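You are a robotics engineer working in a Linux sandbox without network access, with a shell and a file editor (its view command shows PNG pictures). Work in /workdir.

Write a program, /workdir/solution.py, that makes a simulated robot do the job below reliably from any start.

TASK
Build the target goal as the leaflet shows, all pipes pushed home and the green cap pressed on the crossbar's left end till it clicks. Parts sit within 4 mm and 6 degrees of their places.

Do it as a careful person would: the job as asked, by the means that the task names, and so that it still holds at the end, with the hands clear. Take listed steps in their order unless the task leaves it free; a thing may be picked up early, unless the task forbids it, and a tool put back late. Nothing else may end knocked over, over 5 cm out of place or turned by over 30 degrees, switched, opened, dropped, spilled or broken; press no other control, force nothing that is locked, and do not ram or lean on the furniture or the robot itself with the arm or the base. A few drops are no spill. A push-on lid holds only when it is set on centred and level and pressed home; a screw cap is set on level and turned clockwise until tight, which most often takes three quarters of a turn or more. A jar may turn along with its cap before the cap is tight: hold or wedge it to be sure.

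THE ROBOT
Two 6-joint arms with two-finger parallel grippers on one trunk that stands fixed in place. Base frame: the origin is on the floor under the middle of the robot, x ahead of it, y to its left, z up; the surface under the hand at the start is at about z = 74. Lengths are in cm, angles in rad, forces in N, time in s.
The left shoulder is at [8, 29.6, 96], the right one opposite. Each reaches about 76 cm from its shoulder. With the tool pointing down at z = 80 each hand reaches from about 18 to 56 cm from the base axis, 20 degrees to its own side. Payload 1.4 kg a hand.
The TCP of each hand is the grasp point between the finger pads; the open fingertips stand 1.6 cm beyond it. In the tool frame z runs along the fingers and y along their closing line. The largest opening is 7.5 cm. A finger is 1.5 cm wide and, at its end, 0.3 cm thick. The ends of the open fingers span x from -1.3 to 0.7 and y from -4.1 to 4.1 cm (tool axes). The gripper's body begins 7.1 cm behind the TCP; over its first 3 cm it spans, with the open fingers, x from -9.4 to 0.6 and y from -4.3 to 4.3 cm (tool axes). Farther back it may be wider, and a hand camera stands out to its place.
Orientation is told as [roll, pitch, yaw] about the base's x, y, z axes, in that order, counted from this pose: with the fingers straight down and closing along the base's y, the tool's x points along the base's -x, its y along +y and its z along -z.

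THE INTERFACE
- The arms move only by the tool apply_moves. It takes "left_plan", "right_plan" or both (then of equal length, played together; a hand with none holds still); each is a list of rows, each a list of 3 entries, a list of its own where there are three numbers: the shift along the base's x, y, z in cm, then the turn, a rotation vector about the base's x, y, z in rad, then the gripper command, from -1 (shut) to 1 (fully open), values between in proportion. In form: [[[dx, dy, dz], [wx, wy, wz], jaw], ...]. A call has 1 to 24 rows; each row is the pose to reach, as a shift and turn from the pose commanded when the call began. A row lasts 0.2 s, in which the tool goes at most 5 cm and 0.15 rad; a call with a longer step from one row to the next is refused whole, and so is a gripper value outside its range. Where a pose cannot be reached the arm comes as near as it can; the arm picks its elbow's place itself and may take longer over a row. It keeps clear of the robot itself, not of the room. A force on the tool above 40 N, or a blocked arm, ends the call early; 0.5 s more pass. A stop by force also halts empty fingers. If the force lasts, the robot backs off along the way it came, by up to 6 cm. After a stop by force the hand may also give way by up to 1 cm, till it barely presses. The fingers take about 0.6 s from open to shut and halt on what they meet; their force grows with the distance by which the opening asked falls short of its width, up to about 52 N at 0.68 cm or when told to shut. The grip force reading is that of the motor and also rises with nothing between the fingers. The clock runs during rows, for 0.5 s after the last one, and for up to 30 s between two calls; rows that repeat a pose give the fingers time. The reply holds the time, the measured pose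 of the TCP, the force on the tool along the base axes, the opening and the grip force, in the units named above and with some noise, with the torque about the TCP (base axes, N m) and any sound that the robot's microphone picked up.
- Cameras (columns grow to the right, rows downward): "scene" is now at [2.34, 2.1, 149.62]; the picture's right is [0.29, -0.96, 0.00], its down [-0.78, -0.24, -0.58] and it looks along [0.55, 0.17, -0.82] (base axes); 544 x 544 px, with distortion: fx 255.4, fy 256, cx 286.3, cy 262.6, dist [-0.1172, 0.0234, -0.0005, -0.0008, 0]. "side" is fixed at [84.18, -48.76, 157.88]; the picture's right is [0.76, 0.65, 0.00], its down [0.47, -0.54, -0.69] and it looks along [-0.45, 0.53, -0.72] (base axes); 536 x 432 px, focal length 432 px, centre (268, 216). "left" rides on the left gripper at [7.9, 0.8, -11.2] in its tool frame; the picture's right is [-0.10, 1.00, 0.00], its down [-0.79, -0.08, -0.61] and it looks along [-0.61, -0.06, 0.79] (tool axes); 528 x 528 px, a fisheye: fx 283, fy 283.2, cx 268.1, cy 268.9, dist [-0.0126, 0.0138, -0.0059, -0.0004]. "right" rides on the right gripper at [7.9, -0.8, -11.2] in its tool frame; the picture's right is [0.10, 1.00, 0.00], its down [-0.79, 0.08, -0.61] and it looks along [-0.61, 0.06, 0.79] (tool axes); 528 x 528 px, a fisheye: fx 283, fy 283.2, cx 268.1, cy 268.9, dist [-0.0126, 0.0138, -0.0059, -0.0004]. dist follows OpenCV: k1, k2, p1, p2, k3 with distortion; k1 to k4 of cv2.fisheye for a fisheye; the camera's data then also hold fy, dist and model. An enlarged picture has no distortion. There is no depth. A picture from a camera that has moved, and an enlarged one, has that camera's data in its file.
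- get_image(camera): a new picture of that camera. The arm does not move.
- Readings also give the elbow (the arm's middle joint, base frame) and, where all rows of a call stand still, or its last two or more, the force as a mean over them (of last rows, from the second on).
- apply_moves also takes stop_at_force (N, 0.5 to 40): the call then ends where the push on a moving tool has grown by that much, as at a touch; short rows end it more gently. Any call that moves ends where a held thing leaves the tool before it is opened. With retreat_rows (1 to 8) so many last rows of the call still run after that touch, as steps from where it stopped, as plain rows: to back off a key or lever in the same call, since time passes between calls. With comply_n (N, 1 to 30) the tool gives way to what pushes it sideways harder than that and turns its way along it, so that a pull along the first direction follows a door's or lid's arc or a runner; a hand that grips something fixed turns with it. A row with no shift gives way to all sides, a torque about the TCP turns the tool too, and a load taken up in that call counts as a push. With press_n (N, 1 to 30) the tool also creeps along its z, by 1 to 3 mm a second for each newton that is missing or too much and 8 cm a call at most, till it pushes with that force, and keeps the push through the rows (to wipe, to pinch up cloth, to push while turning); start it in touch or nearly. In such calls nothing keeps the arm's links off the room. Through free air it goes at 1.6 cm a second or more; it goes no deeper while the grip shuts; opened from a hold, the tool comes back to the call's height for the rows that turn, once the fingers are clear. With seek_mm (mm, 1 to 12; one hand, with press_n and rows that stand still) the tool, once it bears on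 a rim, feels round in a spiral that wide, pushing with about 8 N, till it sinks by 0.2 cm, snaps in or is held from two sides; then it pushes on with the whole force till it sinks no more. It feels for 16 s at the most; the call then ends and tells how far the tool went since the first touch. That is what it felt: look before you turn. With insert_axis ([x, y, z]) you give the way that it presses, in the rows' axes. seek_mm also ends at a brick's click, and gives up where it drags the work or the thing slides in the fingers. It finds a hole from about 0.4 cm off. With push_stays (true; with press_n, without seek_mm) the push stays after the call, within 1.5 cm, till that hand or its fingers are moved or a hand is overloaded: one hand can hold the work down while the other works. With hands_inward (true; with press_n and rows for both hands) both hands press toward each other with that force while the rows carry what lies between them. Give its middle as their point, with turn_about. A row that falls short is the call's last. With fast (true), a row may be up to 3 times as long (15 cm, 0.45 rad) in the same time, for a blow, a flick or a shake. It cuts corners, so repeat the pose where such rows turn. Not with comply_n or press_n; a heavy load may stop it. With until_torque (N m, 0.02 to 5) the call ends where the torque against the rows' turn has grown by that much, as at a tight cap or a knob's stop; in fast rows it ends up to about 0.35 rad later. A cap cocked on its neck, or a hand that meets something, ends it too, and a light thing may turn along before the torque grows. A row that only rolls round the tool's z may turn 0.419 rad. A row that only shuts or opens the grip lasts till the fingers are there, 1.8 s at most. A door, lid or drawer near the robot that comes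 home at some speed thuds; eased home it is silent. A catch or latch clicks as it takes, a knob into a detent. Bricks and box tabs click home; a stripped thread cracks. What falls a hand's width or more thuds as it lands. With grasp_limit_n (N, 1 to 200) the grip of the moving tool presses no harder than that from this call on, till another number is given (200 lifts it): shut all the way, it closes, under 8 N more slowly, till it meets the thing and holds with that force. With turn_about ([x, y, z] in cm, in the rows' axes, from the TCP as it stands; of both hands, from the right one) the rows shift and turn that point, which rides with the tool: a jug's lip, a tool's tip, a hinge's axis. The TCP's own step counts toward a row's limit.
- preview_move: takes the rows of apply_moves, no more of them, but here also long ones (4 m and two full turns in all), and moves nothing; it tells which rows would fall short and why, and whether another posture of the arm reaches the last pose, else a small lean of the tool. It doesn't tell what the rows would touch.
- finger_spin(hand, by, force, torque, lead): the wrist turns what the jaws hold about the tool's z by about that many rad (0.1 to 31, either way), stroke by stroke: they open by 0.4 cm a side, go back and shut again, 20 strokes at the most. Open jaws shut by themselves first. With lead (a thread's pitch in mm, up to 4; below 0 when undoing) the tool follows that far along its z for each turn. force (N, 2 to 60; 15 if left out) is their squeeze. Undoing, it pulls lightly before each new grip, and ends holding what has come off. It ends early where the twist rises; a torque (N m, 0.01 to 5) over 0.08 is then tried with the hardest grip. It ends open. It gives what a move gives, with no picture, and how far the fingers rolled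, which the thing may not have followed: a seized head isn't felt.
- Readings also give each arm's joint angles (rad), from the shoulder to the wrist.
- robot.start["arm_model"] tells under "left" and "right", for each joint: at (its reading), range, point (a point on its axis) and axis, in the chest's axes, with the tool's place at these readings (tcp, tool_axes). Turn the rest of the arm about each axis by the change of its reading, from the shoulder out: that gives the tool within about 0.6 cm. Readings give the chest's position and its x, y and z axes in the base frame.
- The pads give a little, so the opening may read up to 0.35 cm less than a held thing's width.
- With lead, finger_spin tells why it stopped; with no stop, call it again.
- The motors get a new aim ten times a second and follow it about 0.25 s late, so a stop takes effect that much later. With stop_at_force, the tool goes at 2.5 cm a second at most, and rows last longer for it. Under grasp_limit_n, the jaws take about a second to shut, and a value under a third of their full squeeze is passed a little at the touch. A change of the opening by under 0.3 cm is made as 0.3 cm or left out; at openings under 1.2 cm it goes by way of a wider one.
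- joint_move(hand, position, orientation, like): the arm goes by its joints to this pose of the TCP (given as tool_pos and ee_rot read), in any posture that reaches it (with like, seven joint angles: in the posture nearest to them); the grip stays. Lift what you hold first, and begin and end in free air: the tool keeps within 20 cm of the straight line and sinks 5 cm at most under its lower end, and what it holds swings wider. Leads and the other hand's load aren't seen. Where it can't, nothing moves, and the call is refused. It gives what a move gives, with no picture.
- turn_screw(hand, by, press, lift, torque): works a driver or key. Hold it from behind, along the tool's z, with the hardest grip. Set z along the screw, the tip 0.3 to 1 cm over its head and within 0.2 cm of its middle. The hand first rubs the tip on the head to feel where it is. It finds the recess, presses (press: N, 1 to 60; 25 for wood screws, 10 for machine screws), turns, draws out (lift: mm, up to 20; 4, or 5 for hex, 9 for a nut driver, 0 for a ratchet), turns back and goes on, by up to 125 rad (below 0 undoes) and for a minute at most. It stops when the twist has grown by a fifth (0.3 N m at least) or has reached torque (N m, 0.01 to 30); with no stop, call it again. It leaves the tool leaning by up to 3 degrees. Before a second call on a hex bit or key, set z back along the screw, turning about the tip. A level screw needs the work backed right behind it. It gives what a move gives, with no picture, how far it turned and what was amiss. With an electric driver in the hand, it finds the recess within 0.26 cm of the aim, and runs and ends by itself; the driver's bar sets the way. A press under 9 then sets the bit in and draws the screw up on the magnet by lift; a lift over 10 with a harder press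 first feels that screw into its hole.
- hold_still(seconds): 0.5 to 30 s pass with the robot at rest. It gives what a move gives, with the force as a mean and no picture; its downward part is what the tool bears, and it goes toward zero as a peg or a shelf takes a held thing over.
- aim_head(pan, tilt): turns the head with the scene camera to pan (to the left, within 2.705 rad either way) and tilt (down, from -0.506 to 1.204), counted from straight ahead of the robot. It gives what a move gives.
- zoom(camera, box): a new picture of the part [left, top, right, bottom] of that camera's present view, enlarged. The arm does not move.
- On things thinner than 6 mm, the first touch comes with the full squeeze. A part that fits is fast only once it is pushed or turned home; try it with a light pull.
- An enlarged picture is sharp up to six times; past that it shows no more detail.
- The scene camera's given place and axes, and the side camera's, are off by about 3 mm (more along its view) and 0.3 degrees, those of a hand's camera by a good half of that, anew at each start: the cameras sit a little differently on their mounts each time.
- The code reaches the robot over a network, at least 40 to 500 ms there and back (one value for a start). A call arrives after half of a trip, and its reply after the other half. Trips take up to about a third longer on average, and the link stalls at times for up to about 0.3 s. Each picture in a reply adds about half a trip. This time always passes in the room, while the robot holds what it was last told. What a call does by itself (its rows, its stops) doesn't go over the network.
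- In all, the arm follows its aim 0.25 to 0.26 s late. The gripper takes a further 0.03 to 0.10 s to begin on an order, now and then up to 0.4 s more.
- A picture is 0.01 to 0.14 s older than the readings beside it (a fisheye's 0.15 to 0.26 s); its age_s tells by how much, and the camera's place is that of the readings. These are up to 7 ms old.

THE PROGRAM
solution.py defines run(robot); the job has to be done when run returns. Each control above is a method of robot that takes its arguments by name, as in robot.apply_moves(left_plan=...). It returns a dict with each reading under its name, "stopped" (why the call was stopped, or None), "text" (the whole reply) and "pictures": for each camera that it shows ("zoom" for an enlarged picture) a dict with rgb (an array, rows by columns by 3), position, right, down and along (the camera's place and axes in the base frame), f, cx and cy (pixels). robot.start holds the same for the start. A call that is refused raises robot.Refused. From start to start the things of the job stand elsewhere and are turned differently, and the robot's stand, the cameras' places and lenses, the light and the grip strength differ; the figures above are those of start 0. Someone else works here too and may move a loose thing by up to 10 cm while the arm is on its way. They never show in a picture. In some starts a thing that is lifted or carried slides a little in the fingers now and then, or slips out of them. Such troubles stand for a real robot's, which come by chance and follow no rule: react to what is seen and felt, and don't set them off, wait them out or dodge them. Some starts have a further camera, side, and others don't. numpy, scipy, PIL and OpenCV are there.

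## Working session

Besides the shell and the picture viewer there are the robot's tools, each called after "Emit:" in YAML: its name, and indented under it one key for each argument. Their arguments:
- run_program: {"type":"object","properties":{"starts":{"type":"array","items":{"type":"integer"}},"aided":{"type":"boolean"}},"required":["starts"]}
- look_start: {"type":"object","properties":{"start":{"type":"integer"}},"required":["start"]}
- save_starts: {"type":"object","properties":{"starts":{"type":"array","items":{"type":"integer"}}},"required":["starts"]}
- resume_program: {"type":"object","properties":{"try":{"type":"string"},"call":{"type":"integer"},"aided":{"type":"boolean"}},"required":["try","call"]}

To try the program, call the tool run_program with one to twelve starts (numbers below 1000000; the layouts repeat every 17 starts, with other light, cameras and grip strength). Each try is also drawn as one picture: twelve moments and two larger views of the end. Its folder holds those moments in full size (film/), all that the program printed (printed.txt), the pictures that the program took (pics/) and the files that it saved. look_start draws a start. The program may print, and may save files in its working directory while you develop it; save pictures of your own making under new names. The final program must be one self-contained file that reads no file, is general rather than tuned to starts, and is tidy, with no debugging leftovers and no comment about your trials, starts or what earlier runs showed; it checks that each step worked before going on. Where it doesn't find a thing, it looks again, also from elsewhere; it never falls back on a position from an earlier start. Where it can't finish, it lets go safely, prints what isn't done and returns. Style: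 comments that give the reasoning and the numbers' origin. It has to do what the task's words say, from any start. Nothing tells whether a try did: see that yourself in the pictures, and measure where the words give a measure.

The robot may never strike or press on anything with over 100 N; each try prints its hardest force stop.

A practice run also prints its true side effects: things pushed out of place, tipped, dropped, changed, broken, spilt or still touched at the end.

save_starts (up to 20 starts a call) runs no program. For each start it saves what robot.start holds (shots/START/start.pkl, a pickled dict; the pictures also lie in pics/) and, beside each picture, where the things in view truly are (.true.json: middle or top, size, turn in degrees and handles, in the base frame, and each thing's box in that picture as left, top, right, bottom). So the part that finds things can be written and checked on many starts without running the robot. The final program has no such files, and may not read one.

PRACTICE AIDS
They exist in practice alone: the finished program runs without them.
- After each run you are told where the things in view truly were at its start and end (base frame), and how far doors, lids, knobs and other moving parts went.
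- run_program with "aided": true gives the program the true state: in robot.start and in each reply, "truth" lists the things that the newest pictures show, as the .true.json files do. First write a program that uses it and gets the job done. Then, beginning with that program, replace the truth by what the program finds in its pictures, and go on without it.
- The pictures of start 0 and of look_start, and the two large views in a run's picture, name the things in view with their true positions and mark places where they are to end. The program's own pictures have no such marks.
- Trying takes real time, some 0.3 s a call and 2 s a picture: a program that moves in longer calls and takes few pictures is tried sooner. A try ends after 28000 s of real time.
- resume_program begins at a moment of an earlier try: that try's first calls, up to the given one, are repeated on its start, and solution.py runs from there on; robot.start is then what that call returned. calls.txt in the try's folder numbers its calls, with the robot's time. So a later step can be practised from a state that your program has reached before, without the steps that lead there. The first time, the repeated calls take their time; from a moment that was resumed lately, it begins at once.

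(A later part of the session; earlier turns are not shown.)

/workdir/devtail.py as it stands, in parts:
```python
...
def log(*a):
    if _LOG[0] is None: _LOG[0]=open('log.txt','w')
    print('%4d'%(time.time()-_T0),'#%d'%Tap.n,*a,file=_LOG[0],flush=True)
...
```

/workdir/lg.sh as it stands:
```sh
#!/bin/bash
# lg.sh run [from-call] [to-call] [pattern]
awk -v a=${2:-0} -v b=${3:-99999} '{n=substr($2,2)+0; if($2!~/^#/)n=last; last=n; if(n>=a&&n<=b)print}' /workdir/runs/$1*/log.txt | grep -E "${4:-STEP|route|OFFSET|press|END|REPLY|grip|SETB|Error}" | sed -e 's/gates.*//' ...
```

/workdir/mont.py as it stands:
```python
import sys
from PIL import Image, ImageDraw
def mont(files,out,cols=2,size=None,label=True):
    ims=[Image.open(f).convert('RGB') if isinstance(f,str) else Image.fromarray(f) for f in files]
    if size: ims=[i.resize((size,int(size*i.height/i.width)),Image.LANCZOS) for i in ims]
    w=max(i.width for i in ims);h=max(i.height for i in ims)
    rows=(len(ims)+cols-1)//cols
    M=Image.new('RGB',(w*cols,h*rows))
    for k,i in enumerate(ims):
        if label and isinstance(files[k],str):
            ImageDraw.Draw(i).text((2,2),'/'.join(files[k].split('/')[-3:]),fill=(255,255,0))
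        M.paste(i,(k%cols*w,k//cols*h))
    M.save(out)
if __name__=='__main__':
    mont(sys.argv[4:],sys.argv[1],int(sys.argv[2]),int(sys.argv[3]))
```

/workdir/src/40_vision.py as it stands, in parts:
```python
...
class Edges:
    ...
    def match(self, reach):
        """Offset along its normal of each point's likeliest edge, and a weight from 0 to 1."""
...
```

```bash
cd /workdir && cat > hist.py <<'EOF'
import pickle,sys,numpy as np,re,glob
for r in sys.argv[1:]:
    d=glob.glob('runs/'+r+'*')[0]
    calls,_=pickle.load(open(d+'/calls.pkl','rb'))
    L={}
    for l in open(d+'/log.txt'):
        m=re.match(r'\s*\d+ #(\d+) +(STEP.*|press \S+ F \[.*?\]|move \w+|grip \w+ \(.*?\))',l)
        if m: L[int(m[1])]=m[2]
    last=None;step='';print('==',r)
    for c in calls:
        if L.get(c[0],'').startswith('STEP'): step=L[c[0]]
        t=c[3].get('truth')
        if not t: continue
        fr=[x for x in t if x['name']=='goal frame']
        if not fr: continue
        c0=np.array(fr[0]['centre']);a=np.radians(fr[0]['yaw']+90);R=np.array([[np.cos(a),np.sin(a)],[-np.sin(a),np.cos(a)]])
        now=[]
        for x in t:
            if x['name'] in('long pipe','tee fitting'):
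                p=R@(np.array(x['centre'])-c0)[:2]; e=p-np.sign(p)*(6,12.5)
                if np.abs(e).max()<1 and (x['name']=='long pipe' and x['centre'][2]<85.6 and x['centre'][2]>85 or 94<x['centre'][2]<94.6): now.append((x['name'][0]+'LR'[int(p[1]<0)],tuple((e*10).round().astype(int).tolist()),min(x['tilt'],180-x['tilt'])))
        now=sorted(now)
        if now!=last and now: print(c[0],step[5:],L.get(c[0],''),'|',' '.join('%s%s%d°'%n for n in now),c0[:2])
        last=now
EOF
python3 - 022_start38 022_start43 020_start58 019_start37 < hist.py | cut -c1-170
```

```text
== 022_start38
454 8 long pipe press 20 F [ 1.8  4.4 13.6] | lL(-2, 1)1° [ 43.9 -10.4]
455 8 long pipe press 20 F [-1.3 -2.2 21.7] | lL(-1, 0)0° [ 43.9 -10.4]
457 8 long pipe press 24.092490147518724 F [-2.7 -2.9 27.2] | lL(-1, -1)0° [ 43.9 -10.4]
519 9 long pipe press 20 F [ 0.5  0.5 14.8] | lL(-1, -1)0° lR(1, 0)0° [ 43.9 -10.4]
521 9 long pipe press 24 F [ 1.   0.5 22.9] | lL(-1, -1)0° lR(0, -1)0° [ 43.9 -10.4]
523 9 long pipe press 7.0 F [-0.4  0.8 13.2] | lL(-1, -1)0° lR(1, 0)0° [ 43.9 -10.4]
559 10 pad move left | lL(-1, 0)0° lR(1, 0)0° [ 43.9 -10.4]
650 12 tee press 16 F [ 0.7  0.1 11.5] | lL(-2, -1)1° lR(1, 0)0° [ 43.9 -10.4]
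652 12 tee press 20 F [ 1.3  1.  13.6] | lL(-2, -1)1° lR(1, 0)0° tL(-3, -3)1° [ 43.9 -10.4]
653 12 tee press 20 F [ 0.3  0.1 20. ] | lL(-2, -1)0° lR(1, 0)0° tL(-1, -1)0° [ 43.9 -10.4]
654 12 tee press 24 F [ 1.2  0.1 23.7] | lL(-2, -1)1° lR(1, 0)0° tL(-2, -2)1° [ 43.9 -10.4]
697 13 tee move left | lL(-2, -1)0° lR(1, 0)0° tL(-2, -1)1° [ 43.9 -10.4]
701 13 tee press 12 F [0.5 0.4 7.3] | lL(-2, -1)0° lR(0, -1)0° tL(-2, -1)1° [ 43.9 -10.4]
703 13 tee press 20 F [ 0.7  0.7 11.7] | lL(-2, -1)0° lR(-1, -1)1° tL(-2, -1)1° [ 43.9 -10.4]
704 13 tee press 20 F [ 0.9  0.4 17.3] | lL(-2, -1)0° lR(-1, -1)1° tL(-2, -1)1° tR(-2, -1)1° [ 43.9 -10.4]
705 13 tee press 24 F [ 0.2 -0.1 21.9] | lL(-2, -1)0° lR(0, -1)1° tL(-2, -1)1° tR(0, -1)0° [ 43.9 -10.4]
706 13 tee press 28 F [ 0.3 -0.7 25.5] | lL(-2, -1)0° lR(0, -1)0° tL(-2, -1)1° tR(0, -1)0° [ 43.9 -10.4]
707 13 tee press 7.0 F [ 1.1  0.1 12.1] | lL(-2, -1)0° lR(0, -1)0° tL(-2, -1)0° tR(0, -1)0° [ 43.9 -10.4]
711 13 tee grip right (4.65,) | lL(-1, -1)0° lR(-1, -1)2° tL(-1, -1)0° tR(-3, 0)2° [ 43.8 -10.4]
712 13 tee move right | lL(-1, -1)0° lR(0, -1)1° tL(-1, -1)0° tR(-1, -1)1° [ 43.8 -10.4]
752 14 crossbar move right | lL(-1, -1)0° lR(0, -1)1° tL(-1, -1)0° tR(0, -1)1° [ 43.8 -10.4]
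753 14 crossbar move right | lL(-1, 0)0° lR(1, 0)0° tL(-1, -1)0° tR(1, 1)0° [ 43.8 -10.4]
754 14 crossbar move right | lL(-1, 0)0° lR(1, 1)0° tL(-1, -1)0° tR(1, 1)0° [ 43.8 -10.4]
766 14 crossbar move left | lL(-1, 0)0° lR(1, 1)0° tL(0, -1)0° tR(1, 1)0° [ 43.8 -10.4]
772 14 crossbar  | lL(-1, 0)0° lR(2, 1)1° tL(0, -1)0° tR(2, 2)1° [ 43.8 -10.4]
793 14 crossbar move right | lL(0, 1)1° lR(2, 1)1° tL(1, 2)1° tR(2, 2)1° [ 43.8 -10.4]
799 14 crossbar move right | lL(0, 1)1° lR(2, 1)1° tL(1, 2)1° tR(3, 2)1° [ 43.8 -10.4]
853 15 green cap grip right (0, 200) | lL(0, 1)1° lR(2, 1)1° tL(1, 2)1° tR(1, 2)1° [ 43.8 -10.4]
870 15 green cap press 8 F [ 1.4  0.5 -0.1] | lL(-1, 1)1° lR(1, 3)2° tL(-2, 2)1° tR(1, 5)2° [ 43.8 -10.4]
871 15 green cap press 8 F [ 2.4  4.6 -0.7] | lL(-2, 1)1° lR(1, 3)2° tL(-3, 2)1° tR(1, 6)2° [ 43.8 -10.4]
872 15 green cap press 12 F [ 2.2  9.9 -0.9] | lL(-2, 1)1° lR(1, 3)2° tL(-3, 2)1° tR(1, 5)2° [ 43.8 -10.4]
875 15 green cap press 0 F [ 0.7  0.1 -0.4] | lL(-2, 1)1° lR(1, 3)2° tL(-2, 1)1° tR(1, 5)2° [ 43.8 -10.4]
878 15 green cap grip left (4.54,) | lL(-1, 1)1° lR(1, 3)2° tL(-2, 1)1° tR(1, 5)2° [ 43.8 -10.4]
879 15 green cap move left | lL(-1, 1)1° lR(1, 2)2° tL(-2, 1)1° tR(1, 5)2° [ 43.8 -10.4]
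937 15 green cap  | lL(-1, 0)1° lR(1, 2)2° tL(-2, 1)1° tR(1, 5)2° [ 43.8 -10.4]
943 15 green cap  | lL(-1, 0)1° lR(1, 2)1° tL(-2, 1)1° tR(1, 4)2° [ 43.8 -10.4]
== 022_start43
514 8 long pipe press 16 F [-0.8  0.2 13.8] | lL(1, 2)2° [55.1 -5.2]
515 8 long pipe press 16 F [-0.8  0.4 14.9] | lL(1, 2)1° [55.1 -5.2]
516 8 long pipe press 20 F [-2.   1.1 19.8] | lL(1, 1)1° [55.1 -5.2]
564 9 long pipe  | lL(1, 0)1° [55.1 -5.2]
568 9 long pipe press 4 F [ 0.9 -0.1  2.9] | lL(1, 0)0° [55.1 -5.2]
572 9 long pipe press 16 F [ 0.7 -0.7 13.5] | lL(1, 0)0° lR(0, -3)2° [55.1 -5.2]
573 9 long pipe press 16 F [-2.  -1.  16.5] | lL(1, 0)0° lR(-1, -2)1° [55.1 -5.2]
574 9 long pipe press 20 F [-1.6 -0.4 19.9] | lL(1, 0)0° lR(-1, -1)1° [55.1 -5.2]
617 10 pad move left | lL(0, 1)0° lR(-1, -1)1° [55.1 -5.2]
619 10 pad move left | lL(0, 0)0° lR(-1, -1)1° [55.1 -5.2]
620 10 pad move left | lL(1, 1)1° lR(-1, -1)1° [55.1 -5.2]
621 10 pad move left | lL(1, 0)1° lR(-1, -1)1° [55.1 -5.2]
657 11 pad  | lL(1, 0)1° lR(-1, 0)0° [55.1 -5.2]
702 12 tee move right | lL(1, 0)0° lR(-1, 0)0° [55.1 -5.2]
703 12 tee press 4 F [1.4 2.3 5.6] | lL(1, 0)1° lR(-1, 0)0° [55.1 -5.2]
707 12 tee press 8 F [0.2 1.1 6.8] | lL(0, 0)0° lR(-1, 0)0° [55.1 -5.2]
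709 12 tee press 12 F [ 1.4  2.3 11.1] | lL(0, 0)0° lR(-1, 0)0° tL(0, 0)1° [55.1 -5.2]
712 12 tee press 20 F [-0.7  0.2 19.2] | lL(0, 0)0° lR(-1, 0)0° tL(0, 0)0° [55.1 -5.2]
717 12 tee grip right (6.14,) | lL(0, 0)0° lR(-1, 0)0° tL(0, 0)1° [55.1 -5.2]
761 13 tee press 12 F [-0.1  0.   7.4] | lL(0, 0)0° lR(-2, -1)1° tL(0, 0)1° [55.1 -5.2]
763 13 tee press 16 F [ 1.5  0.6 10.2] | lL(0, 0)0° lR(-3, -1)1° tL(0, 0)1° [55.1 -5.2]
764 13 tee press 16 F [ 1.1  0.6 12.5] | lL(0, 0)0° lR(-3, -1)1° tL(0, 0)1° tR(-4, -1)1° [55.1 -5.2]
765 13 tee press 16 F [ 0.9  0.4 16. ] | lL(0, 0)0° lR(-1, 0)0° tL(0, 0)1° tR(-1, 0)0° [55.1 -5.2]
768 13 tee press 6.0 F [ 0.2  0.5 10.4] | lL(0, 0)0° lR(-1, 0)1° tL(0, 0)1° tR(-2, -1)1° [55.1 -5.2]
772 13 tee grip right (6.16,) | lL(0, 0)0° lR(-1, 0)0° tL(0, 0)1° tR(-1, 0)0° [55.1 -5.2]
849 14 crossbar move right | lL(0, 0)0° lR(2, 1)2° tL(0, 0)1° tR(6, 2)2° [55.1 -5.2]
884 14 crossbar move right | lL(0, 0)0° lR(2, 0)2° tL(0, 0)1° tR(6, 1)2° [55.1 -5.2]
889 14 crossbar move right | lL(0, 0)0° lR(2, 0)2° tL(0, 0)1° tR(7, 1)3° [55.1 -5.2]
894 14 crossbar move right | lL(0, 0)0° lR(2, 0)3° tL(0, 0)1° tR(7, 1)3° [55.1 -5.2]
899 14 crossbar move right | lL(0, 0)0° lR(2, 0)2° tL(0, 1)1° tR(6, 1)2° [55.1 -5.2]
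909 14 crossbar move right | lL(0, 0)0° lR(2, 0)2° tL(0, 1)1° tR(6, 1)3° [55.1 -5.2]
914 14 crossbar move right | lL(0, 0)0° lR(2, 0)2° tL(0, 1)1° tR(7, 1)3° [55.1 -5.2]
919 14 crossbar move right | lL(0, 1)1° lR(2, 0)2° tL(0, 2)1° tR(6, 1)2° [55.1 -5.2]
924 14 crossbar move right | lL(0, 1)1° lR(2, 0)2° tL(0, 2)1° tR(6, 1)3° [55.1 -5.2]
926 14 crossbar grip right (4.54,) | lL(0, 1)1° lR(2, 0)2° tL(0, 2)1° tR(5, 1)2° [55.1 -5.2]
941 14 crossbar grip right (0, 200) | lL(0, 1)1° lR(2, 0)2° tL(0, 2)1° tR(6, 1)2° [55.1 -5.2]
948 14 crossbar  | lL(0, 1)1° lR(2, 0)2° tL(0, 2)1° tR(5, 1)2° [55.1 -5.2]
949 14 crossbar move right | lL(0, 1)1° lR(2, 0)2° tL(0, 2)1° tR(6, 1)2° [55.1 -5.2]
950 14 crossbar  | lL(0, 1)1° lR(2, 0)2° tL(0, 2)1° tR(5, 1)2° [55.1 -5.2]
954 14 crossbar move right | lL(0, 1)1° lR(2, 0)2° tL(0, 2)1° tR(6, 1)3° [55.1 -5.2]
960 14 crossbar  | lL(0, 1)1° lR(2, 0)2° tL(0, 2)1° tR(6, 1)2° [55.1 -5.2]
969 14 crossbar move right | lL(0, 1)1° lR(2, 1)2° tL(0, 3)1° tR(5, 1)2° [55.1 -5.2]
970 14 crossbar  | lL(0, 1)1° lR(2, 0)2° tL(0, 3)1° tR(5, 1)2° [55.1 -5.2]
974 14 crossbar move right | lL(0, 1)1° lR(2, 0)2° tL(0, 3)1° tR(6, 1)2° [55.1 -5.2]
979 14 crossbar move right | lL(0, 1)1° lR(1, 0)1° tL(0, 3)1° tR(3, 1)1° [55.1 -5.2]
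989 14 crossbar move right | lL(0, 1)1° lR(1, 1)1° tL(0, 3)1° tR(2, 3)2° [55.1 -5.2]
994 14 crossbar move right | lL(0, 1)1° lR(0, 1)1° tL(0, 3)1° tR(2, 3)1° [55.1 -5.2]
999 14 crossbar move right | lL(0, 1)1° lR(0, 1)1° tL(0, 3)1° tR(1, 2)1° [55.1 -5.2]
1000 14 crossbar move right | lL(0, 1)1° lR(1, 1)1° tL(0, 3)1° tR(2, 3)1° [55.1 -5.2]
1003 14 crossbar grip right (4.5200000000000005,) | lL(0, 1)1° lR(0, 1)1° tL(0, 3)1° tR(2, 3)1° [55.1 -5.2]
1046 15 green cap grip right (0, 200) | lL(0, 1)1° lR(0, 1)1° tL(0, 3)1° tR(1, 2)1° [55.1 -5.2]
1061 15 green cap move left | lL(0, 1)1° lR(0, 1)1° tL(0, 3)1° tR(1, 3)1° [55.1 -5.2]
1072 15 green cap grip right (0, 200) | lL(0, 1)1° lR(0, 1)1° tL(0, 3)1° tR(0, 2)0° [55.1 -5.2]
1095 15 green cap move left | lL(0, 1)1° lR(0, 1)1° tL(0, 2)1° tR(0, 2)0° [55.1 -5.2]
1096 15 green cap press 4 F [ 1.4  0.9 -0.2] | lL(-1, 1)1° lR(0, 1)1° tL(-2, 3)1° tR(0, 3)1° [55.1 -5.2]
1099 15 green cap press 4 F [ 2.5  1.  -0.2] | lL(-1, 1)1° lR(0, 1)1° tL(-2, 3)2° tR(0, 3)1° [55.1 -5.2]
1100 15 green cap press 8 F [2.  4.3 0.5] | lL(-1, 1)1° lR(-1, 2)1° tL(-3, 2)2° tR(0, 3)1° [55.1 -5.2]
1108 15 green cap grip left (4.54,) | lL(-1, 1)1° lR(-1, 1)1° tL(-3, 2)2° tR(0, 3)1° [55.1 -5.2]
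1149 15 green cap grip right (0, 200) | lL(-1, 1)1° lR(-1, 1)1° tL(-3, 2)1° tR(-1, 3)1° [55.1 -5.2]
1151 15 green cap  | lL(-1, 1)1° lR(-1, 1)1° tL(-3, 1)1° tR(-1, 3)1° [55.1 -5.2]
1152 15 green cap  | lL(-1, 1)1° lR(-1, 1)1° tL(-2, 1)1° tR(-1, 3)1° [55.1 -5.2]
== 020_start58
513 8 long pipe press 20 F [ 0.9  0.1 15.1] | lL(1, 0)0° [58.7 -6.1]
566 9 long pipe press 20 F [ 1.9 -1.6 14.3] | lL(1, 0)0° lR(-1, -1)1° [58.7 -6.1]
569 9 long pipe press 28 F [-0.5 -0.7 28.2] | lL(1, 0)0° lR(-1, 0)1° [58.7 -6.1]
570 9 long pipe press 7.0 F [-2.2 -1.   8.5] | lL(1, 0)0° lR(-1, 0)0° [58.7 -6.1]
676 11 pad move right | lL(1, 0)0° lR(0, 0)0° [58.7 -6.1]
677 11 pad move right | lL(1, 0)0° lR(-1, 0)0° [58.7 -6.1]
739 12 tee press 12 F [0.  0.6 8.8] | lL(0, 1)0° lR(-1, 0)0° [58.7 -6.1]
740 12 tee press 16 F [ 0.9 -0.1 13.1] | lL(0, 1)1° lR(-1, 0)0° [58.7 -6.1]
741 12 tee press 20 F [ 1.  0. 15.] | lL(0, 1)1° lR(-1, 0)0° tL(-1, 2)1° [58.7 -6.1]
742 12 tee press 20 F [-0.8 -0.3 20.4] | lL(1, 0)0° lR(-1, 0)0° tL(1, 0)0° [58.7 -6.1]
744 12 tee press 27.579744111549456 F [-0.5  0.2 27. ] | lL(1, 0)0° lR(-1, 0)0° tL(2, 0)0° [58.7 -6.1]
745 12 tee press 6.894936027887364 F [-2.4  1.1 11.3] | lL(1, 0)0° lR(-1, 0)0° tL(2, 1)0° [58.7 -6.1]
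746 12 tee press 0 F [-1.8  0.9 -2.5] | lL(1, 1)0° lR(-1, 0)0° tL(2, 1)0° [58.7 -6.1]
792 13 tee press 4 F [2.2 0.7 6. ] | lL(1, 0)0° lR(-1, 0)0° tL(2, 1)0° [58.7 -6.1]
794 13 tee press 12 F [ 2.5  0.7 10.1] | lL(1, 0)0° lR(-2, 0)1° tL(2, 0)0° [58.7 -6.1]
796 13 tee press 12 F [ 1.5  0.4 10.1] | lL(1, 0)0° lR(-2, 0)1° tL(2, 0)0° tR(-3, 0)1° [58.7 -6.1]
797 13 tee press 12 F [ 1.1  0.6 13.4] | lL(1, 0)0° lR(-2, 0)0° tL(2, 0)0° tR(-2, 0)0° [58.7 -6.1]
798 13 tee press 16 F [ 0.5  0.2 15.1] | lL(1, 0)0° lR(-1, 0)0° tL(2, 0)0° tR(-2, 0)0° [58.7 -6.1]
800 13 tee press 5.0 F [0.9 0.8 9.7] | lL(1, 0)0° lR(-1, 0)0° tL(2, 0)0° tR(-2, 0)1° [58.7 -6.1]
804 13 tee grip right (6.14,) | lL(1, 0)0° lR(-1, 0)0° tL(2, 0)0° tR(-1, 0)1° [58.7 -6.1]
867 14 crossbar move right | lL(1, 0)0° lR(-1, 1)1° tL(2, 0)0° tR(-1, 3)1° [58.7 -6.1]
868 14 crossbar press 4 F [-0.6 -0.6 -1.8] | lL(1, 0)0° lR(-1, 2)2° tL(2, 0)0° tR(-2, 5)2° [58.7 -6.1]
870 14 crossbar  | lL(1, 0)0° lR(-1, 3)2° tL(2, 0)0° tR(-2, 5)2° [58.7 -6.1]
871 14 crossbar move right | lL(1, 0)0° lR(-1, 2)2° tL(2, 0)0° tR(-2, 5)2° [58.7 -6.1]
887 14 crossbar move right | lL(1, 0)0° lR(-1, 2)2° tL(2, 0)0° tR(-1, 5)2° [58.7 -6.1]
889 14 crossbar move right | lL(1, 0)0° lR(-1, 2)1° tL(2, 0)0° tR(-1, 5)2° [58.7 -6.1]
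900 14 crossbar  | lL(1, 0)0° lR(-1, 2)1° tL(2, 0)0° tR(-1, 4)1° [58.7 -6.1]
908 14 crossbar  | lL(1, 0)0° lR(-1, 2)1° tL(1, 0)0° tR(-1, 4)1° [58.7 -6.1]
929 14 crossbar press 4 F [ 1.1 -1.2 -0.5] | lL(1, 0)0° lR(-1, 2)2° tL(1, 0)0° tR(-1, 5)2° [58.7 -6.1]
996 15 green cap press 4 F [-0.2  1.  -1.4] | lL(1, 0)0° lR(-1, 2)2° tL(0, 0)0° tR(-1, 5)2° [58.7 -6.1]
997 15 green cap press 4 F [-1.2  4.2 -2.4] | lL(0, 0)0° lR(-1, 2)2° tL(0, 0)0° tR(-1, 5)2° [58.7 -6.1]
998 15 green cap press 8 F [ 0.3  7.3 -1.8] | lL(0, 0)1° lR(-1, 2)2° tL(0, 0)1° tR(-1, 5)2° [58.7 -6.1]
1000 15 green cap press 16 F [-1.  15.5 -2.6] | lL(0, 0)1° lR(-1, 2)2° tL(-1, 0)1° tR(-2, 5)2° [58.7 -6.1]
1002 15 green cap press 0 F [-0.3  0.1 -1.8] | lL(0, 0)1° lR(-1, 2)2° tL(-2, 0)1° tR(-2, 5)2° [58.7 -6.1]
== 019_start37
452 8 long pipe press 16 F [-0.  -1.1 11.2] | lL(0, -1)1° [46.4 -9.9]
454 8 long pipe press 20 F [-1.   1.  19.1] | lL(0, 0)0° [46.4 -9.9]
455 8 long pipe press 24 F [-1.   1.5 23.8] | lL(1, 0)0° [46.4 -9.9]
508 9 long pipe press 20 F [ 2.5 -2.1 14.1] | lL(1, 0)0° lR(-1, 0)1° [46.4 -9.9]
510 9 long pipe press 24 F [-2.6  0.  25.4] | lL(1, 0)0° lR(-1, 1)0° [46.4 -9.9]
639 12 tee press 12 F [ 0.8  1.1 11.3] | lL(0, -1)1° lR(-1, 1)0° [46.4 -9.9]
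640 12 tee press 12 F [ 0.4  1.3 13.8] | lL(1, 0)0° lR(-1, 1)0° [46.4 -9.9]
642 12 tee press 20 F [ 1.   0.8 15.1] | lL(0, -1)1° lR(-1, 1)0° tL(-1, -2)1° [46.4 -9.9]
643 12 tee press 20 F [ 0.1  0.8 20. ] | lL(0, 0)1° lR(-1, 1)0° tL(0, -1)1° [46.4 -9.9]
644 12 tee press 24 F [-0.1  1.1 23.6] | lL(1, 0)0° lR(-1, 1)0° tL(0, 0)1° [46.4 -9.9]
646 12 tee press 7.0 F [-0.6  1.2 12.8] | lL(0, 0)1° lR(-1, 1)0° tL(0, -1)1° [46.4 -9.9]
647 12 tee press 0 F [-1.2 -1.8 -1.4] | lL(1, 0)1° lR(-1, 1)0° tL(0, -1)1° [46.4 -9.9]
680 13 tee press 4 F [-0.4 -0.1  1.8] | lL(1, 0)0° lR(-1, 1)0° tL(0, 0)1° [46.4 -9.9]
686 13 tee press 16 F [-0.3 -0.6 11.2] | lL(1, 0)0° lR(-2, 0)0° tL(0, 0)1° [46.4 -9.9]
688 13 tee press 24 F [ 1.3 -0.1 15.9] | lL(1, 0)0° lR(-2, -1)1° tL(0, 0)1° tR(-3, -1)1° [46.4 -9.9]
689 13 tee press 24 F [ 1.   1.2 21.1] | lL(1, 0)0° lR(-2, 0)1° tL(0, 0)1° tR(-2, -1)1° [46.4 -9.9]
690 13 tee press 28 F [-0.1  0.6 24.8] | lL(1, 0)0° lR(-2, 0)0° tL(0, 0)1° tR(-2, 0)0° [46.4 -9.9]
691 13 tee press 32 F [-0.   0.4 28.4] | lL(1, 0)0° lR(-2, 0)0° tL(0, 0)1° tR(-2, 0)1° [46.4 -9.9]
692 13 tee press 8.0 F [-0.6  0.  13.9] | lL(1, 0)0° lR(-2, 0)0° tL(0, 0)1° tR(-2, 0)0° [46.4 -9.9]
696 13 tee grip right (6.12,) | lL(1, 0)0° lR(-1, 1)0° tL(0, 0)1° tR(-2, 0)0° [46.4 -9.9]
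741 14 crossbar move right | lL(1, 0)0° lR(-1, 1)0° tL(1, 0)1° tR(-2, 0)0° [46.4 -9.9]
743 14 crossbar move right | lL(1, 0)0° lR(-2, 0)1° tL(1, 0)1° tR(-3, 1)1° [46.4 -9.9]
745 14 crossbar grip right (3.84,) | lL(1, 0)0° lR(-2, 0)0° tL(1, 0)1° tR(-3, 1)1° [46.4 -9.9]
754 14 crossbar grip right (0, 200) | lL(1, 0)0° lR(-2, 0)1° tL(1, 0)1° tR(-3, 1)1° [46.4 -9.9]
768 14 crossbar move right | lL(1, 0)0° lR(-2, 0)1° tL(1, 0)1° tR(-4, 1)1° [46.4 -9.9]
773 14 crossbar move right | lL(1, 1)1° lR(-2, 0)1° tL(0, 2)1° tR(-4, 1)1° [46.4 -9.9]
778 14 crossbar move right | lL(0, 2)1° lR(-2, 0)1° tL(0, 4)1° tR(-4, 1)1° [46.4 -9.9]
786 14 crossbar grip right (4.55,) | lL(0, 2)1° lR(-2, 0)1° tL(0, 3)1° tR(-4, 1)1° [46.4 -9.9]
821 15 green cap grip right (0, 200) | lL(0, 2)1° lR(-3, 1)1° tL(0, 3)1° tR(-4, 1)1° [46.4 -9.9]
860 15 green cap move left | lL(1, 1)1° lR(-3, 1)1° tL(0, 3)1° tR(-4, 1)1° [46.4 -9.9]
866 15 green cap press 12 F [ 3.7 11.8 -2.3] | lL(1, 1)1° lR(-3, 1)1° tL(-1, 3)1° tR(-4, 1)1° [46.4 -9.9]
867 15 green cap press 16 F [ 4.8 15.6 -2.5] | lL(0, 1)1° lR(-3, 1)1° tL(-1, 3)1° tR(-4, 1)1° [46.4 -9.9]
868 15 green cap press 4.0 F [ 2.2  5.7 -3.3] | lL(0, 1)1° lR(-3, 1)1° tL(-2, 1)1° tR(-4, 1)1° [46.4 -9.9]
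876 15 green cap grip right (4.55,) | lL(0, 1)1° lR(-2, 0)1° tL(-2, 1)1° tR(-4, 1)1° [46.4 -9.9]
```

```bash
cd /workdir && W=200 ./lg.sh 022_start43 826 1003 "OFFSET|move right|grip|SETB" | cut -c1-175 | sed -e 's/move right//' ; for r in 019_start37 019_start39 020_start58 022_start38 022_start80; do echo $r; awk '/STEP 14/,/STEP 15/' runs/$r/log.txt | grep -E "OFFSET" | sed -e 's/gates.*//' -e 's/  */ /g' -e 's/.*OFFSET//' | awk '{printf "%s;",$0}'; echo; done
```

```text
#826  6 [ 48.52 -49.4 95.58] err [-0.02 -0.04 0.09] dq [ 45 -123 193 -116 26 69] e [-1 1 -5 6 0 -2] F [ 1. -1. -0.]
#827  6 [ 48.46 -46.34 95.41] err [-0.06 0.05 -0.1 ] dq [ 55 -81 131 -87 21 64] e [ 1 2 -1 5 2 0] F [ 0. -0. 1.]
#828  6 [ 48.45 -43.46 95.48] err [-0.06 -0.13 -0.03] dq [ 62 -74 107 -72 27 67] e [-3 1 -3 5 2 -1] F [ 2. -1. -1.]
#829  5 [ 48.36 -40.58 95.52] err [-0.14 -0.12 0.01] dq [ 66 -63 91 -65 28 68] e [-3 -3 2 4 4 1] F [-0. 0. -1.]
#830  6 [ 48.52 -37.58 95.45] err [ 0.04 -0. -0.07] dq [ 71 -51 73 -57 30 68] e [ 1 3 -3 2 1 0] F [ 0. 0. -0.]
#831  6 [ 48.45 -34.61 95.51] err [-0.01 -0.03 -0.01] dq [ 75 -53 70 -54 37 75] e [ 0 -3 6 -7 2 0] F [-1. 0. 0.]
#832  3 [ 48.47 -33.24 95.56] err [ 0.01 -0.14 0.04] dq [ 39 -20 28 -24 17 38] e [-3 -3 3 -7 1 -2] F [ 0. -0. -1.]
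#833 grip right (4.55,) 4.55 0.1
#834  4 [ 45.68 -34.56 98.98] err [-0.05 -0.12 0.04] dq [ -61 -109 -18 154 -32 -58] e [-5 -1 1 -1 -6 -3] F [-0. -0. 0.]
#837  10 [ 45.66 -35.8 98.74] err [-0.26 0.02 0. ] dq [ -97 211 -190 195 -271 -199] e [-2 -6 5 7 2 -7] F [ 1. -0. -1.]
#839  5 [ 48.17 -33.66 95.69] err [ 0.01 -0.02 0.03] dq [ 79 54 67 -209 27 121] e [ 0 4 -8 11 0 -2] F [ 1. -0. -0.]
#841 grip right (0, 200) 2.74 53.6
#848 OFFSET [ 0.23 -0.11 11.7 ] [-0.19 -0.79 0. ] 
#849  13 [ 49.3 -29.95 95.67] err [-0.23 0.1 -0.03] dq [102 0 0 -48 40 106] e [ -1 0 1 9 -7 -12] F [-1. -0. 0.]
#853 OFFSET [-0.5 0.34 8.39] [ 1.07 2.24 -0. ] 
#854  8 [ 48.77 -28.76 95.77] err [-0.19 -0.04 -0.04] dq [ 44 -30 0 41 71 78] e [-3 -1 0 11 -1 -2] F [-0. -0. -1.]
#858 OFFSET [0.97 0.07 7.03] [ 0.31 -2.39 0. ] 
#859  4 [ 49.17 -28.4 95.71] err [-0.19 0.01 -0.01] dq [ 6 13 0 -48 -25 -34] e [-1 -2 2 7 -2 -7] F [ 0. -0. 1.]
#863 OFFSET [-0.02 -0.17 6.74] [-0.3 0.24 0. ] 
#864  1 [ 49.21 -28.16 95.76] err [-0.09 0.1 -0.06] dq [ 4 0 0 -4 0 11] e [ 2 0 0 4 2 -6] F [ 0. -1. 0.]
#868 OFFSET [ 0.06 -0.2 6.4 ] [-0.48 -0.12 0. ] 
#869  2 [ 49.26 -28.28 95.84] err [-0.07 -0.05 0.11] dq [ -4 6 0 -8 -11 0] e [ 0 -6 0 4 7 -7] F [-1. -0. -0.]
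#873 OFFSET [-0.01 -0.27 6.53] [-0.65 0.11 0. ] 
#874  3 [ 49.35 -28.42 95.64] err [-0.25 0.12 -0.09] dq [ -8 12 0 -24 -17 0] e [ 0 2 0 14 -7 -5] F [ 0. 0. -0.]
#878 OFFSET [-0.12 0.13 6.53] [ 0.32 0.37 -0. ] 
#879  1 [ 49.4 -28.42 95.67] err [-0.17 0.09 -0.01] dq [ 0 0 0 -11 5 5] e [ 0 0 0 9 -4 -5] F [-1. -0. 0.]
#883 OFFSET [-0.11 0.1 6.47] [ 0.22 0.28 -0. ] 
#884  2 [ 49.45 -28.47 95.7 ] err [-0.25 0.2 -0.1 ] dq [ -4 0 0 -19 0 0] e [ 3 0 0 14 -1 -9] F [-0. -1. 1.]
#888 OFFSET [-0.17 -0.03 6.52] [-0.06 0.47 0. ] 
#889  1 [ 49.48 -28.49 95.71] err [-0.1 0.05 -0.02] dq [ 0 0 0 -4 3 10] e [ 0 0 0 4 -3 -8] F [-0. -1. 0.]
#893 OFFSET [-0.17 -0.01 6.5 ] [-0.02 0.43 0. ] 
#894  1 [ 49.49 -28.49 95.72] err [-0.12 0.06 -0.01] dq [ 0 0 0 -5 3 9] e [ 0 0 0 5 -3 -8] F [-0. -0. 0.]
#898 OFFSET [-0.02 -0.05 6.55] [-0.09 0.15 0. ] 
#899  4 [ 49.15 -28.09 95.73] err [ 0.19 -0.4 -0.01] dq [ 20 -12 0 39 20 20] e [-6 -1 0 -5 11 19] F [ 0. -1. 1.]
#903 OFFSET [ 0.52 -0.04 6.25] [-0. -1.29 0. ] 
#904  4 [ 49.52 -28.47 95.73] err [-0.07 0.05 0.04] dq [-13 13 0 -39 -27 -33] e [ 0 0 0 2 -5 -7] F [-0. -0. 1.]
#908 OFFSET [-0.15 -0.04 6.51] [-0.05 0.51 0. ] 
#909  1 [ 49.5 -28.46 95.76] err [-0.21 0.19 -0.07] dq [ -4 0 0 -11 0 6] e [ 3 0 0 11 -2 -6] F [ 0. -1. -1.]
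#913 OFFSET [-0.13 -0.04 6.55] [-0.06 0.42 0. ] 
#914  1 [ 49.51 -28.64 95.74] err [-0.2 -0.03 -0.1 ] dq [ -2 0 0 -11 0 7] e [-2 0 0 11 0 -9] F [-0. -1. 0.]
#918 OFFSET [-0.03 -0.06 6.68] [-0.12 0.19 0. ] 
#919  5 [ 49.17 -27.93 95.73] err [ 0.2 -0.23 -0.05] dq [ 23 -13 0 41 23 24] e [-2 0 0 -6 11 16] F [ 0. 0. -0.]
#923 OFFSET [ 0.43 -0.12 6.22] [-0.16 -1.01 0. ] 
#924  4 [ 49.53 -28.39 95.73] err [-0.06 0.01 0.08] dq [-13 14 0 -33 -26 -28] e [-1 -1 0 1 -6 -9] F [-0. 0. 1.]
#924 SETBACK the crossbar does not go in
#925 grip right (0, 200) 2.74 53.9
#926 grip right (4.54,) 4.54 0.1
#927  4 [ 47.12 -30.84 98.69] err [-0.11 -0.12 -0.15] dq [-78 -73 -39 174 -32 -95] e [-3 -3 9 -4 3 8] F [ 0. 0. -1.]
#930  8 [ 46.68 -30.81 97.98] err [ 0.23 -0.15 0.08] dq [ -32 -98 295 -459 -123 20] e [ -1 4 -3 -10 1 10] F [ 1. -0. 0.]
#932  5 [ 49.53 -28.21 95.42] err [-0.17 -0.07 -0.13] dq [ 96 120 -38 -130 43 64] e [-2 -3 4 7 3 -5] F [ 0. -1. 0.]
#934  1 [ 49.66 -28.13 95.77] err [ 0.06 -0.15 0.15] dq [ 6 -10 9 -17 7 15] e [-4 1 -6 5 -4 -3] F [ 0. -1. 0.]
#936  1 [ 49.73 -28.1 95.94] err [ 0.24 -0.17 0.23] dq [ 6 -12 13 -4 11 3] e [ -3 5 -13 4 -4 -3] F [ 1. -0. 1.]
#938  1 [ 49.25 -28.01 95.4 ] err [-0.18 -0.06 -0.34] dq [ 3 -9 16 -4 8 3] e [-3 2 10 -3 -1 4] F [ 0. 1. -0.]
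#940  1 [ 49.45 -27.86 95.79] err [0.08 0.14 0.02] dq [ 1 -9 -3 0 7 -1] e [ 5 0 0 -5 4 0] F [ 0. 0. -1.]
#941 grip right (0, 200) 2.72 53.8
#948 OFFSET [ 0.38 -1.11 6.45] [-2.64 -0.58 0. ] 
#949  6 [ 49.52 -28.27 95.38] err [-0.07 -0.12 -0.04] dq [-16 35 0 -37 -52 15] e [-2 -3 0 8 5 -7] F [ 2. -1. 2.]
#953 OFFSET [ 0.18 -0.27 6.82] [-0.53 -0.4 0. ] 
#954  3 [ 49.65 -28.12 95.31] err [-0.11 -0.03 -0.01] dq [ 4 13 0 -30 -12 10] e [-1 -4 1 7 2 -8] F [-2. -0. 2.]
#958 OFFSET [ 0.1 -0.16 6.69] [-0.35 -0.11 0. ] 
#959  1 [ 49.67 -27.94 95.37] err [ 0.01 -0.02 0. ] dq [5 0 0 0 0 8] e [ 0 0 -1 0 0 -6] F [1. 0. 1.]
#963 OFFSET [-0.05 -0.17 6.42] [-0.36 0.15 0. ] 
#964  1 [ 49.62 -27.9 95.3 ] err [-0.03 -0.01 -0.06] dq [0 0 0 0 0 7] e [ 0 0 0 3 1 -5] F [ 0. -0. 0.]
#968 OFFSET [-0.03 -0.08 6.42] [-0.19 0.15 0. ] 
#969  5 [ 49.26 -27.56 95.34] err [ 0.17 -0.32 0.01] dq [ 16 -18 0 55 21 9] e [-4 -2 0 -4 12 10] F [-0. -0. -0.]
#973 OFFSET [ 0.24 -0.13 6.33] [-0.28 -0.96 0. ] 
#974  6 [ 49.64 -27.85 95.29] err [-0.17 0.09 0.04] dq [-10 26 0 -63 -32 -10] e [ -1 -1 1 4 -11 -11] F [ 0. -0. 0.]
#978 OFFSET [-0.15 -0.03 6.17] [-0.04 0.28 0. ] 
#979  4 [ 49.25 -27.43 95.23] err [ 0.06 -0.08 -0.06] dq [ 11 -18 0 50 19 5] e [-1 1 0 -2 3 5] F [ 0. -0. 0.]
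#983 OFFSET [-0.81 -0.02 6.26] [-0.06 1.57 0. ] 
#984  2 [ 49.11 -27.85 95.23] err [-0.1 0.04 0.06] dq [-6 -6 0 21 19 16] e [-1 -1 -1 5 -7 -4] F [-0. -0. 0.]
#988 OFFSET [0.22 0.06 6.45] [ 0.23 -0.69 0. ] 
#989  2 [ 49.1 -27.45 95.25] err [ 0.01 -0.13 0.03] dq [11 0 0 0 0 -6] e [-3 0 0 0 -1 4] F [-0. -0. -0.]
#993 OFFSET [-0.1 0.08 6.12] [ 0.24 -0.06 0. ] 
#994  3 [ 49.06 -27.31 95.31] err [ 0.12 -0.18 -0.07] dq [ 8 -12 0 20 10 0] e [-3 3 0 -8 2 0] F [1. 0. 0.]
#998 OFFSET [-0.18 -0.01 5.96] [-0.11 -0.03 0. ] 
#999  6 [ 49.02 -24.26 95.33] err [-0.1 0.06 0.04] dq [ 83 -24 49 -85 52 88] e [ 1 -4 1 7 1 1] F [-0. 0. -1.]
#1000  5 [ 49.02 -21.36 95.32] err [-0.04 -0.01 0.02] dq [ 83 -16 35 -71 57 79] e [-1 -1 3 -4 -3 -2] F [-1. 0. 1.]
#1003 grip right (4.5200000000000005,) 4.52 0.0
019_start37
 [-0.15 0.57 22.07] [ 1.02 0.13 -0. ] ; [-0.24 -0.05 20.54] [-0.11 0.07 0. ] ; [-0.05 -0.04 20.1 ] [-0.09 -0.18 0. ] ; [ 0.02 -0.06 19.04] [-0.13 0.11 0. ] ; [ 0.21 -0.1 11.71] [-0.07 -0.61 0. ] ; [0.05 0.04 8.29] [ 0.09 -0.19 0. ] ; [-0.03 -0.13 7.03] [-0.15 0.05 0. ] ; [-0.02 -0.14 5.95] [-0.17 0.06 0. ] ;
019_start39
 [ 0.45 -1.59 22.55] [-3.61 -1.75 0. ] ; [-0.08 -0.18 20.73] [-0.75 0.03 0. ] ; [-0.1 -0.15 20.16] [-0.1 -0.31 0. ] ; [ 0.03 -0.04 20.04] [ 0.1 -0.48 0. ] ; [ 0.04 -0.01 19.19] [-0.27 -0.26 0. ] ; [ 0.17 -0.14 11.69] [-0.24 -0.57 0. ] ; [ 0.09 -0.14 8.24] [-0.22 -0.23 0. ] ; [ 0. -0.19 7.07] [-0.31 -0.05 0. ] ; [-0.14 -0.08 6.67] [-0.14 0.36 0. ] ; [-0.03 0.02 5.68] [ 0.16 -0.03 0. ] ;
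020_start58
 [ 0.38 -0.93 23.86] [-0.89 -0.64 0. ] ; [-0.2 -0.89 21.47] [-0.7 0.59 0. ] ; [-0.08 -0.19 20.36] [ 0.6 0.94 -0. ] ; [ 0.08 -0.31 20.21] [ 0.07 0.28 -0. ] ; [-0.06 -0.54 20.24] [-0.3 0.48 0. ] ; [-0.27 0.03 19.93] [ 0.87 0.24 -0. ] ; [-0.09 -0.21 20.03] [ 0.23 0.61 -0. ] ; [-0.06 -0.29 20.18] [-0.28 0.45 0. ] ; [-0.01 0.09 20.22] [ 0.35 0.28 -0. ] ; [ 0.08 -0.64 19.73] [-0.27 -1.22 0. ] ; [-0.26 -0.76 20.1 ] [-1.19 -0.13 0. ] ; [-0.22 -0.34 20.03] [-0.52 0.05 0. ] ; [-0.02 -0.12 20.05] [-0.27 -0.31 0. ] ; [ 0.04 -0. 19.21] [-0.1 0.32 0. ] ; [-0.07 -0.41 11.21] [-1.11 0.08 0. ] ; [-0.11 -0.11 8.34] [-0.23 0.05 0. ] ; [-0.16 -0.1 6.96] [-0.13 0.32 0. ] ; [-0.08 -0.14 6.43] [-0.23 0.15 0. ] ; [-0.07 -0.06 5.89] [-0.08 0.16 0. ] ;
022_start38
 [-0.38 -0.77 23.96] [-1.23 0.66 0. ] ; [-0.1 -0.4 21.12] [ 0.48 0.06 -0. ] ; [ 0.06 -0.11 20.28] [ 0.25 0.96 -0. ] ; [-0.14 0. 18.98] [ 0.03 0.06 -0. ] ; [-0.21 -0.07 11.71] [-0.02 0.54 0. ] ; [0.07 0.03 8.47] [ 0.23 -0.23 0. ] ; [-0. -0.24 7.3 ] [-0.45 -0.12 0. ] ; [-0.12 -0.12 6.72] [-0.17 0.21 0. ] ; [-0.08 -0.1 6.73] [-0.14 0.15 0. ] ; [-0.04 0.05 5.82] [ 0.19 0.07 -0. ] ;
022_start80
 [ 0.58 -1.07 24.04] [-1.63 -1.11 0. ] ; [-0.04 -0.32 21.42] [ 0.03 -0.55 0. ] ; [-0.16 -0.23 20.45] [ 0.06 -0.31 0. ] ; [ 0.08 0.03 20.07] [ 0.05 0.12 -0. ] ; [ 0.07 -0.06 19.26] [-0.24 -0.22 0. ] ; [ 0.21 -0.09 11.68] [-0.05 -0.69 0. ] ; [ 0.14 -0.06 8.26] [-0.02 -0.52 0. ] ; [-0.12 0.06 7.01] [ 0.25 0.19 -0. ] ; [ 0.01 -0.05 5.72] [-0.09 -0.18 0. ] ;
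```

```bash
cd /workdir && W=200 ./lg.sh 022_start43 1038 1100 "OFFSET|move|view|SETB" | cut -c1-190; python3 mont.py tmp/m.jpg 4 400 runs/022_start43/ov_10{49,50,51,52,53,55,56,57}.jpg
```

```text
#1038 view l283 n2 leafle:93/50 frame:75/67 net:97/50 yellow:86/63 blueta:77/65 pad:72/47 pad:86/50 crossb:100/50
#1038 view l283 n2 greenc:80/43
#1040 move left 34 [ 22.82 32.25 131.89] err [-0.18 -0.41 0.05] dq [ -954 -1259 -585 1131 -6 -34] e [84 -1 -7 9 70 6] F [-0. 0. -2.]
#1042 move right 23 [ 48.18 -25.81 97.78] err [-0.14 0.05 0.1 ] dq [ -126 1346 131 71 -1061 935] e [ 2 -5 -5 10 14 -7] F [1. 1. 0.]
#1043 view r316 n2 leafle:98/50 frame:59/18 net:77/46 orange:73/40 pad:87/45 pad:90/62 tee:54/11 tee:68/30 blackc:79/36 blackc:75/50
#1043 view r316 n1 crossb:84/62
#1044 move right 5 [ 48.82 -21.92 95.82] err [-0.09 0.03 0.13] dq [ 90 -43 161 -300 -20 212] e [ -1 0 2 7 -10 1] F [-0. -0. -1.]
#1045 view r283 n2 leafle:94/79 frame:63/18 net:68/61 pad:87/45 pad:81/30 tee:44/6 tee:64/34 blackc:85/61 blackc:90/50
#1045 view r283 n2 crossb:74/14
#1048 move left 29 [47.96 17.86 95.51] err [0.15 0.38 0.18] dq [ -29 1100 1066 -2076 -1120 1520] e [-9 -4 -4 6 -2 0] F [0. 0. 0.]
#1049 view l283 n2 leafle:75/5 frame:66/54 net:81/67 blueta:71/36 orange:59/32 pad:85/71 pad:89/86 crossb:57/26 tee:34/27 tee:65/39 blackc:65/31 blackc:69/39
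#1049 view l283 n3 greenc:63/5
#1051 view l529 n2 frame:50/11 net:82/71 blueta:86/55 orange:86/56 pad:89/50 crossb:37/20 tee:76/51 blackc:75/31 blackc:62/29
#1051 view s1824 n2 frame:88/50 net:83/68 pad:98/52 crossb:20/5 tee:89/66 blackc:75/38
#1051 view l529 s1824 n3 greenc:71/15
#1051 OFFSET [2.24 0.07 6.17] [-0.51 0.63 0. ] 
#1053 view l530 n2 frame:48/10 net:82/70 blueta:88/55 orange:86/63 pad:87/50 crossb:45/23 tee:81/56 blackc:80/41 blackc:65/28
#1053 view s1824 n2 frame:86/50 net:84/64 pad:98/54 crossb:22/5 tee:89/72 blackc:78/33
#1053 view l530 s1824 n3 greenc:71/15
#1053 OFFSET [2.21 0.08 6.15] [-0.44 0.82 0. ] 
#1054 move left 15 [46.25 15.23 95.53] err [ 0.09 0.12 -0.05] dq [ 76 -73 91 0 85 29] e [-3 2 0 -2 3 2] F [ 0. -0. 0.]
#1056 view l681 n2 net:88/64 blueta:92/49 pad:82/50 crossb:31/24 tee:84/69 blackc:46/19
#1056 view s1827 n2 frame:82/71 net:89/46 yellow:88/50 pad:98/52 crossb:30/5 tee:88/72 blackc:71/29
#1056 view l681 s1827 n2 greenc:73/14
#1056 OFFSET [0.39 0.21 3.49] [ 0.12 0.02 -0. ] 
#1058 view l682 n2 frame:38/25 net:92/76 blueta:94/49 pad:84/50 crossb:25/22 tee:86/64 blackc:38/8
#1058 view s1827 n2 frame:81/63 net:89/46 yellow:88/50 pad:98/52 crossb:30/5 tee:87/66 blackc:73/37
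#1058 view l682 s1827 n3 greenc:70/14
#1058 OFFSET [0.4 0.21 3.48] [ 0.27 0.09 -0. ] 
#1058 SETBACK the green cap cannot be made out at its place
#1061 move left 2 [45.79 15.81 95.48] err [-0.04 -0.15 -0.25] dq [-24 -16 16 4 -23 -6] e [ 4 4 1 4 5 -3] F [ 1. 1. -1.]
#1063 move right 4 [ 48.29 -26.16 98.02] err [ 0.2 -0.27 0.14] dq [ -94 37 -143 286 12 -202] e [ -5 2 -12 2 1 1] F [-0. -0. 0.]
#1064 view s747 n2 leafle:98/50 frame:73/52 net:89/54 yellow:94/82 blueta:85/74 orange:89/74 pad:90/40 pad:93/50 crossb:41/17 tee:75/59 tee:85/63 greenc:82/51 blackc:71/29 blackc:84/50
#1066 move left 29 [ 22.91 32.6 131.97] err [-0.15 -0.09 0.1 ] dq [ -103 -1013 -1162 2054 964 -1555] e [-17 -4 -1 0 -25 -9] F [ 0. 0. -0.]
#1068 move right 27 [ 45.17 -24.27 97.16] err [ 0.13 -0.21 0.12] dq [ 67 -646 1116 -1724 280 476] e [-5 1 -8 6 -3 -7] F [ 0. -1. 1.]
#1069 view r283 n2 leafle:92/27 frame:67/44 net:83/61 yellow:64/31 blueta:72/48 orange:73/50 pad:85/31 tee:67/47
#1069 view r283 n2 crossb:73/46
#1070 move right 5 [ 48.34 -21.73 95.26] err [-0.08 0.01 -0.18] dq [ 95 154 -70 -134 75 82] e [0 1 3 2 2 0] F [ 0. -1. -1.]
#1071 view r283 n2 leafle:98/50 frame:69/47 net:78/62 yellow:75/53 blueta:76/49 orange:77/50 pad:86/51 tee:64/49
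#1071 view r283 n2 crossb:75/50
#1074 move left 29 [45.78 17.43 96.12] err [-0.05 0.08 0.12] dq [ 76 1018 1163 -2090 -993 1546] e [ -2 -10 0 19 1 -5] F [1. 1. 1.]
#1075 view l283 n2 leafle:86/5 frame:72/59 net:77/54 blueta:75/46 orange:67/38 pad:84/71 pad:87/57 crossb:59/22 tee:33/14 tee:73/39 blackc:64/30 blackc:73/52
#1075 view l283 n3 greenc:49/5
#1077 view l653 n2 frame:59/37 net:83/73 blueta:85/44 pad:85/50 crossb:29/21 tee:88/74 blackc:71/41
#1077 view s1826 n2 frame:83/50 net:87/46 pad:99/57 crossb:23/5 tee:92/84 blackc:74/26
#1077 view l653 s1826 n3 greenc:68/12
#1077 OFFSET [-0.04 -0.43 5.77] [ 0.15 -0.01 0. ] 
#1079 view l646 n2 frame:56/30 net:87/70 blueta:84/47 pad:86/50 crossb:33/14 tee:89/75 blackc:66/34
#1079 view s1826 n2 frame:81/62 net:85/57 pad:98/68 crossb:96/50 tee:90/80 blackc:72/26
#1079 view l646 s1826 n3 greenc:67/14
#1079 OFFSET [-2.19 -1.2 5.61] [ 0.13 -0.04 0. ] 
#1080 move left 18 [48.28 14.73 94.58] err [-0.08 0.11 -0.35] dq [ 81 100 -103 0 77 43] e [-2 4 7 -1 4 0] F [-0. -2. -1.]
#1082 view l682 n2 net:86/71 pad:79/50 crossb:93/50 tee:77/57 blackc:74/50
#1082 view s1826 n2 frame:72/62 net:92/58 yellow:91/50 pad:98/68 crossb:97/50 tee:90/77 blackc:73/19
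#1082 view l682 s1826 n2 greenc:76/17
#1082 OFFSET [0.59 0.81 3.07] [ 0.21 -0.38 0. ] 
#1083 move left 6 [48. 13.99 95.15] err [ 0.1 0.06 -0.25] dq [ 20 -35 0 48 4 9] e [-1 8 0 -4 5 10] F [-1. 0. -0.]
#1085 view l668 n2 net:85/64 pad:82/50 crossb:75/35 tee:79/54
#1085 view s1826 n2 frame:67/59 net:93/57 yellow:88/50 pad:98/68 crossb:94/50 tee:91/83 blackc:74/20
#1085 view l668 s1826 n3 greenc:68/13
#1085 OFFSET [0.28 0.34 2.31] [-0.2 -0.01 0. ] 
#1086 move left 2 [48.05 13.97 95.53] err [0.12 0.05 0.11] dq [ 0 0 0 -22 -10 -5] e [ -1 1 0 -13 3 4] F [-0. -0. -0.]
#1088 view l676 n2 net:84/66 pad:84/50 crossb:80/43 tee:83/61 blackc:57/38
#1088 view s1824 n1 frame:72/63 net:86/65 yellow:93/50 pad:98/68 crossb:98/50 tee:89/75 blackc:76/30
#1088 view l676 s1824 n3 greenc:71/14
#1088 OFFSET [ 0.28 -0.2 2.26] [-0.41 0.34 0. ] 
#1089 move left 1 [47.92 13.93 95.26] err [-0.06 0. -0.13] dq [ 0 0 0 11 0 -11] e [ 0 -1 0 12 0 -7] F [ 0. -1. -0.]
#1091 view l678 n2 net:84/63 pad:85/50 crossb:81/48 tee:84/66 blackc:54/38
#1091 view s1826 n2 frame:68/59 net:90/57 yellow:92/50 pad:98/68 crossb:94/50 tee:88/75 blackc:71/18
#1091 view l678 s1826 n3 greenc:71/14
#1091 OFFSET [0.12 0.23 2.24] [ 0.28 0.39 -0. ] 
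#1092 move left 1 [47.89 13.81 95.28] err [-0.04 -0.05 -0.12] dq [ 2 0 0 -12 0 12] e [ 1 1 0 5 0 -1] F [-1. 1. -1.]
#1094 view l680 n2 net:77/77 pad:82/50 crossb:87/50 tee:88/69 blackc:53/43
#1094 view s1824 n1 frame:72/60 net:90/76 yellow:90/50 pad:98/68 crossb:94/50 tee:90/80 blackc:80/30
#1094 view l680 s1824 n3 greenc:70/14
#1094 OFFSET [0.22 0.09 2.21] [-0.01 0.27 0. ] 
#1095 move left 3 [47.63 13.17 95.39] err [0.06 0.19 0. ] dq [21 0 0 0 -3 13] e [-5 0 0 0 -1 -1] F [ 0. -0. -0.]
#1098 view l652 n2 frame:91/50 net:87/67 pad:82/50 crossb:83/37 tee:69/53
#1098 view s1826 n1 frame:76/69 net:94/50 yellow:94/50 pad:97/68 crossb:89/50 tee:83/71 blackc:79/34
#1098 view l652 s1826 n3 greenc:71/12
#1098 OFFSET [-0. 0.02 0.73] [-0.36 1.48 0. ] 
```

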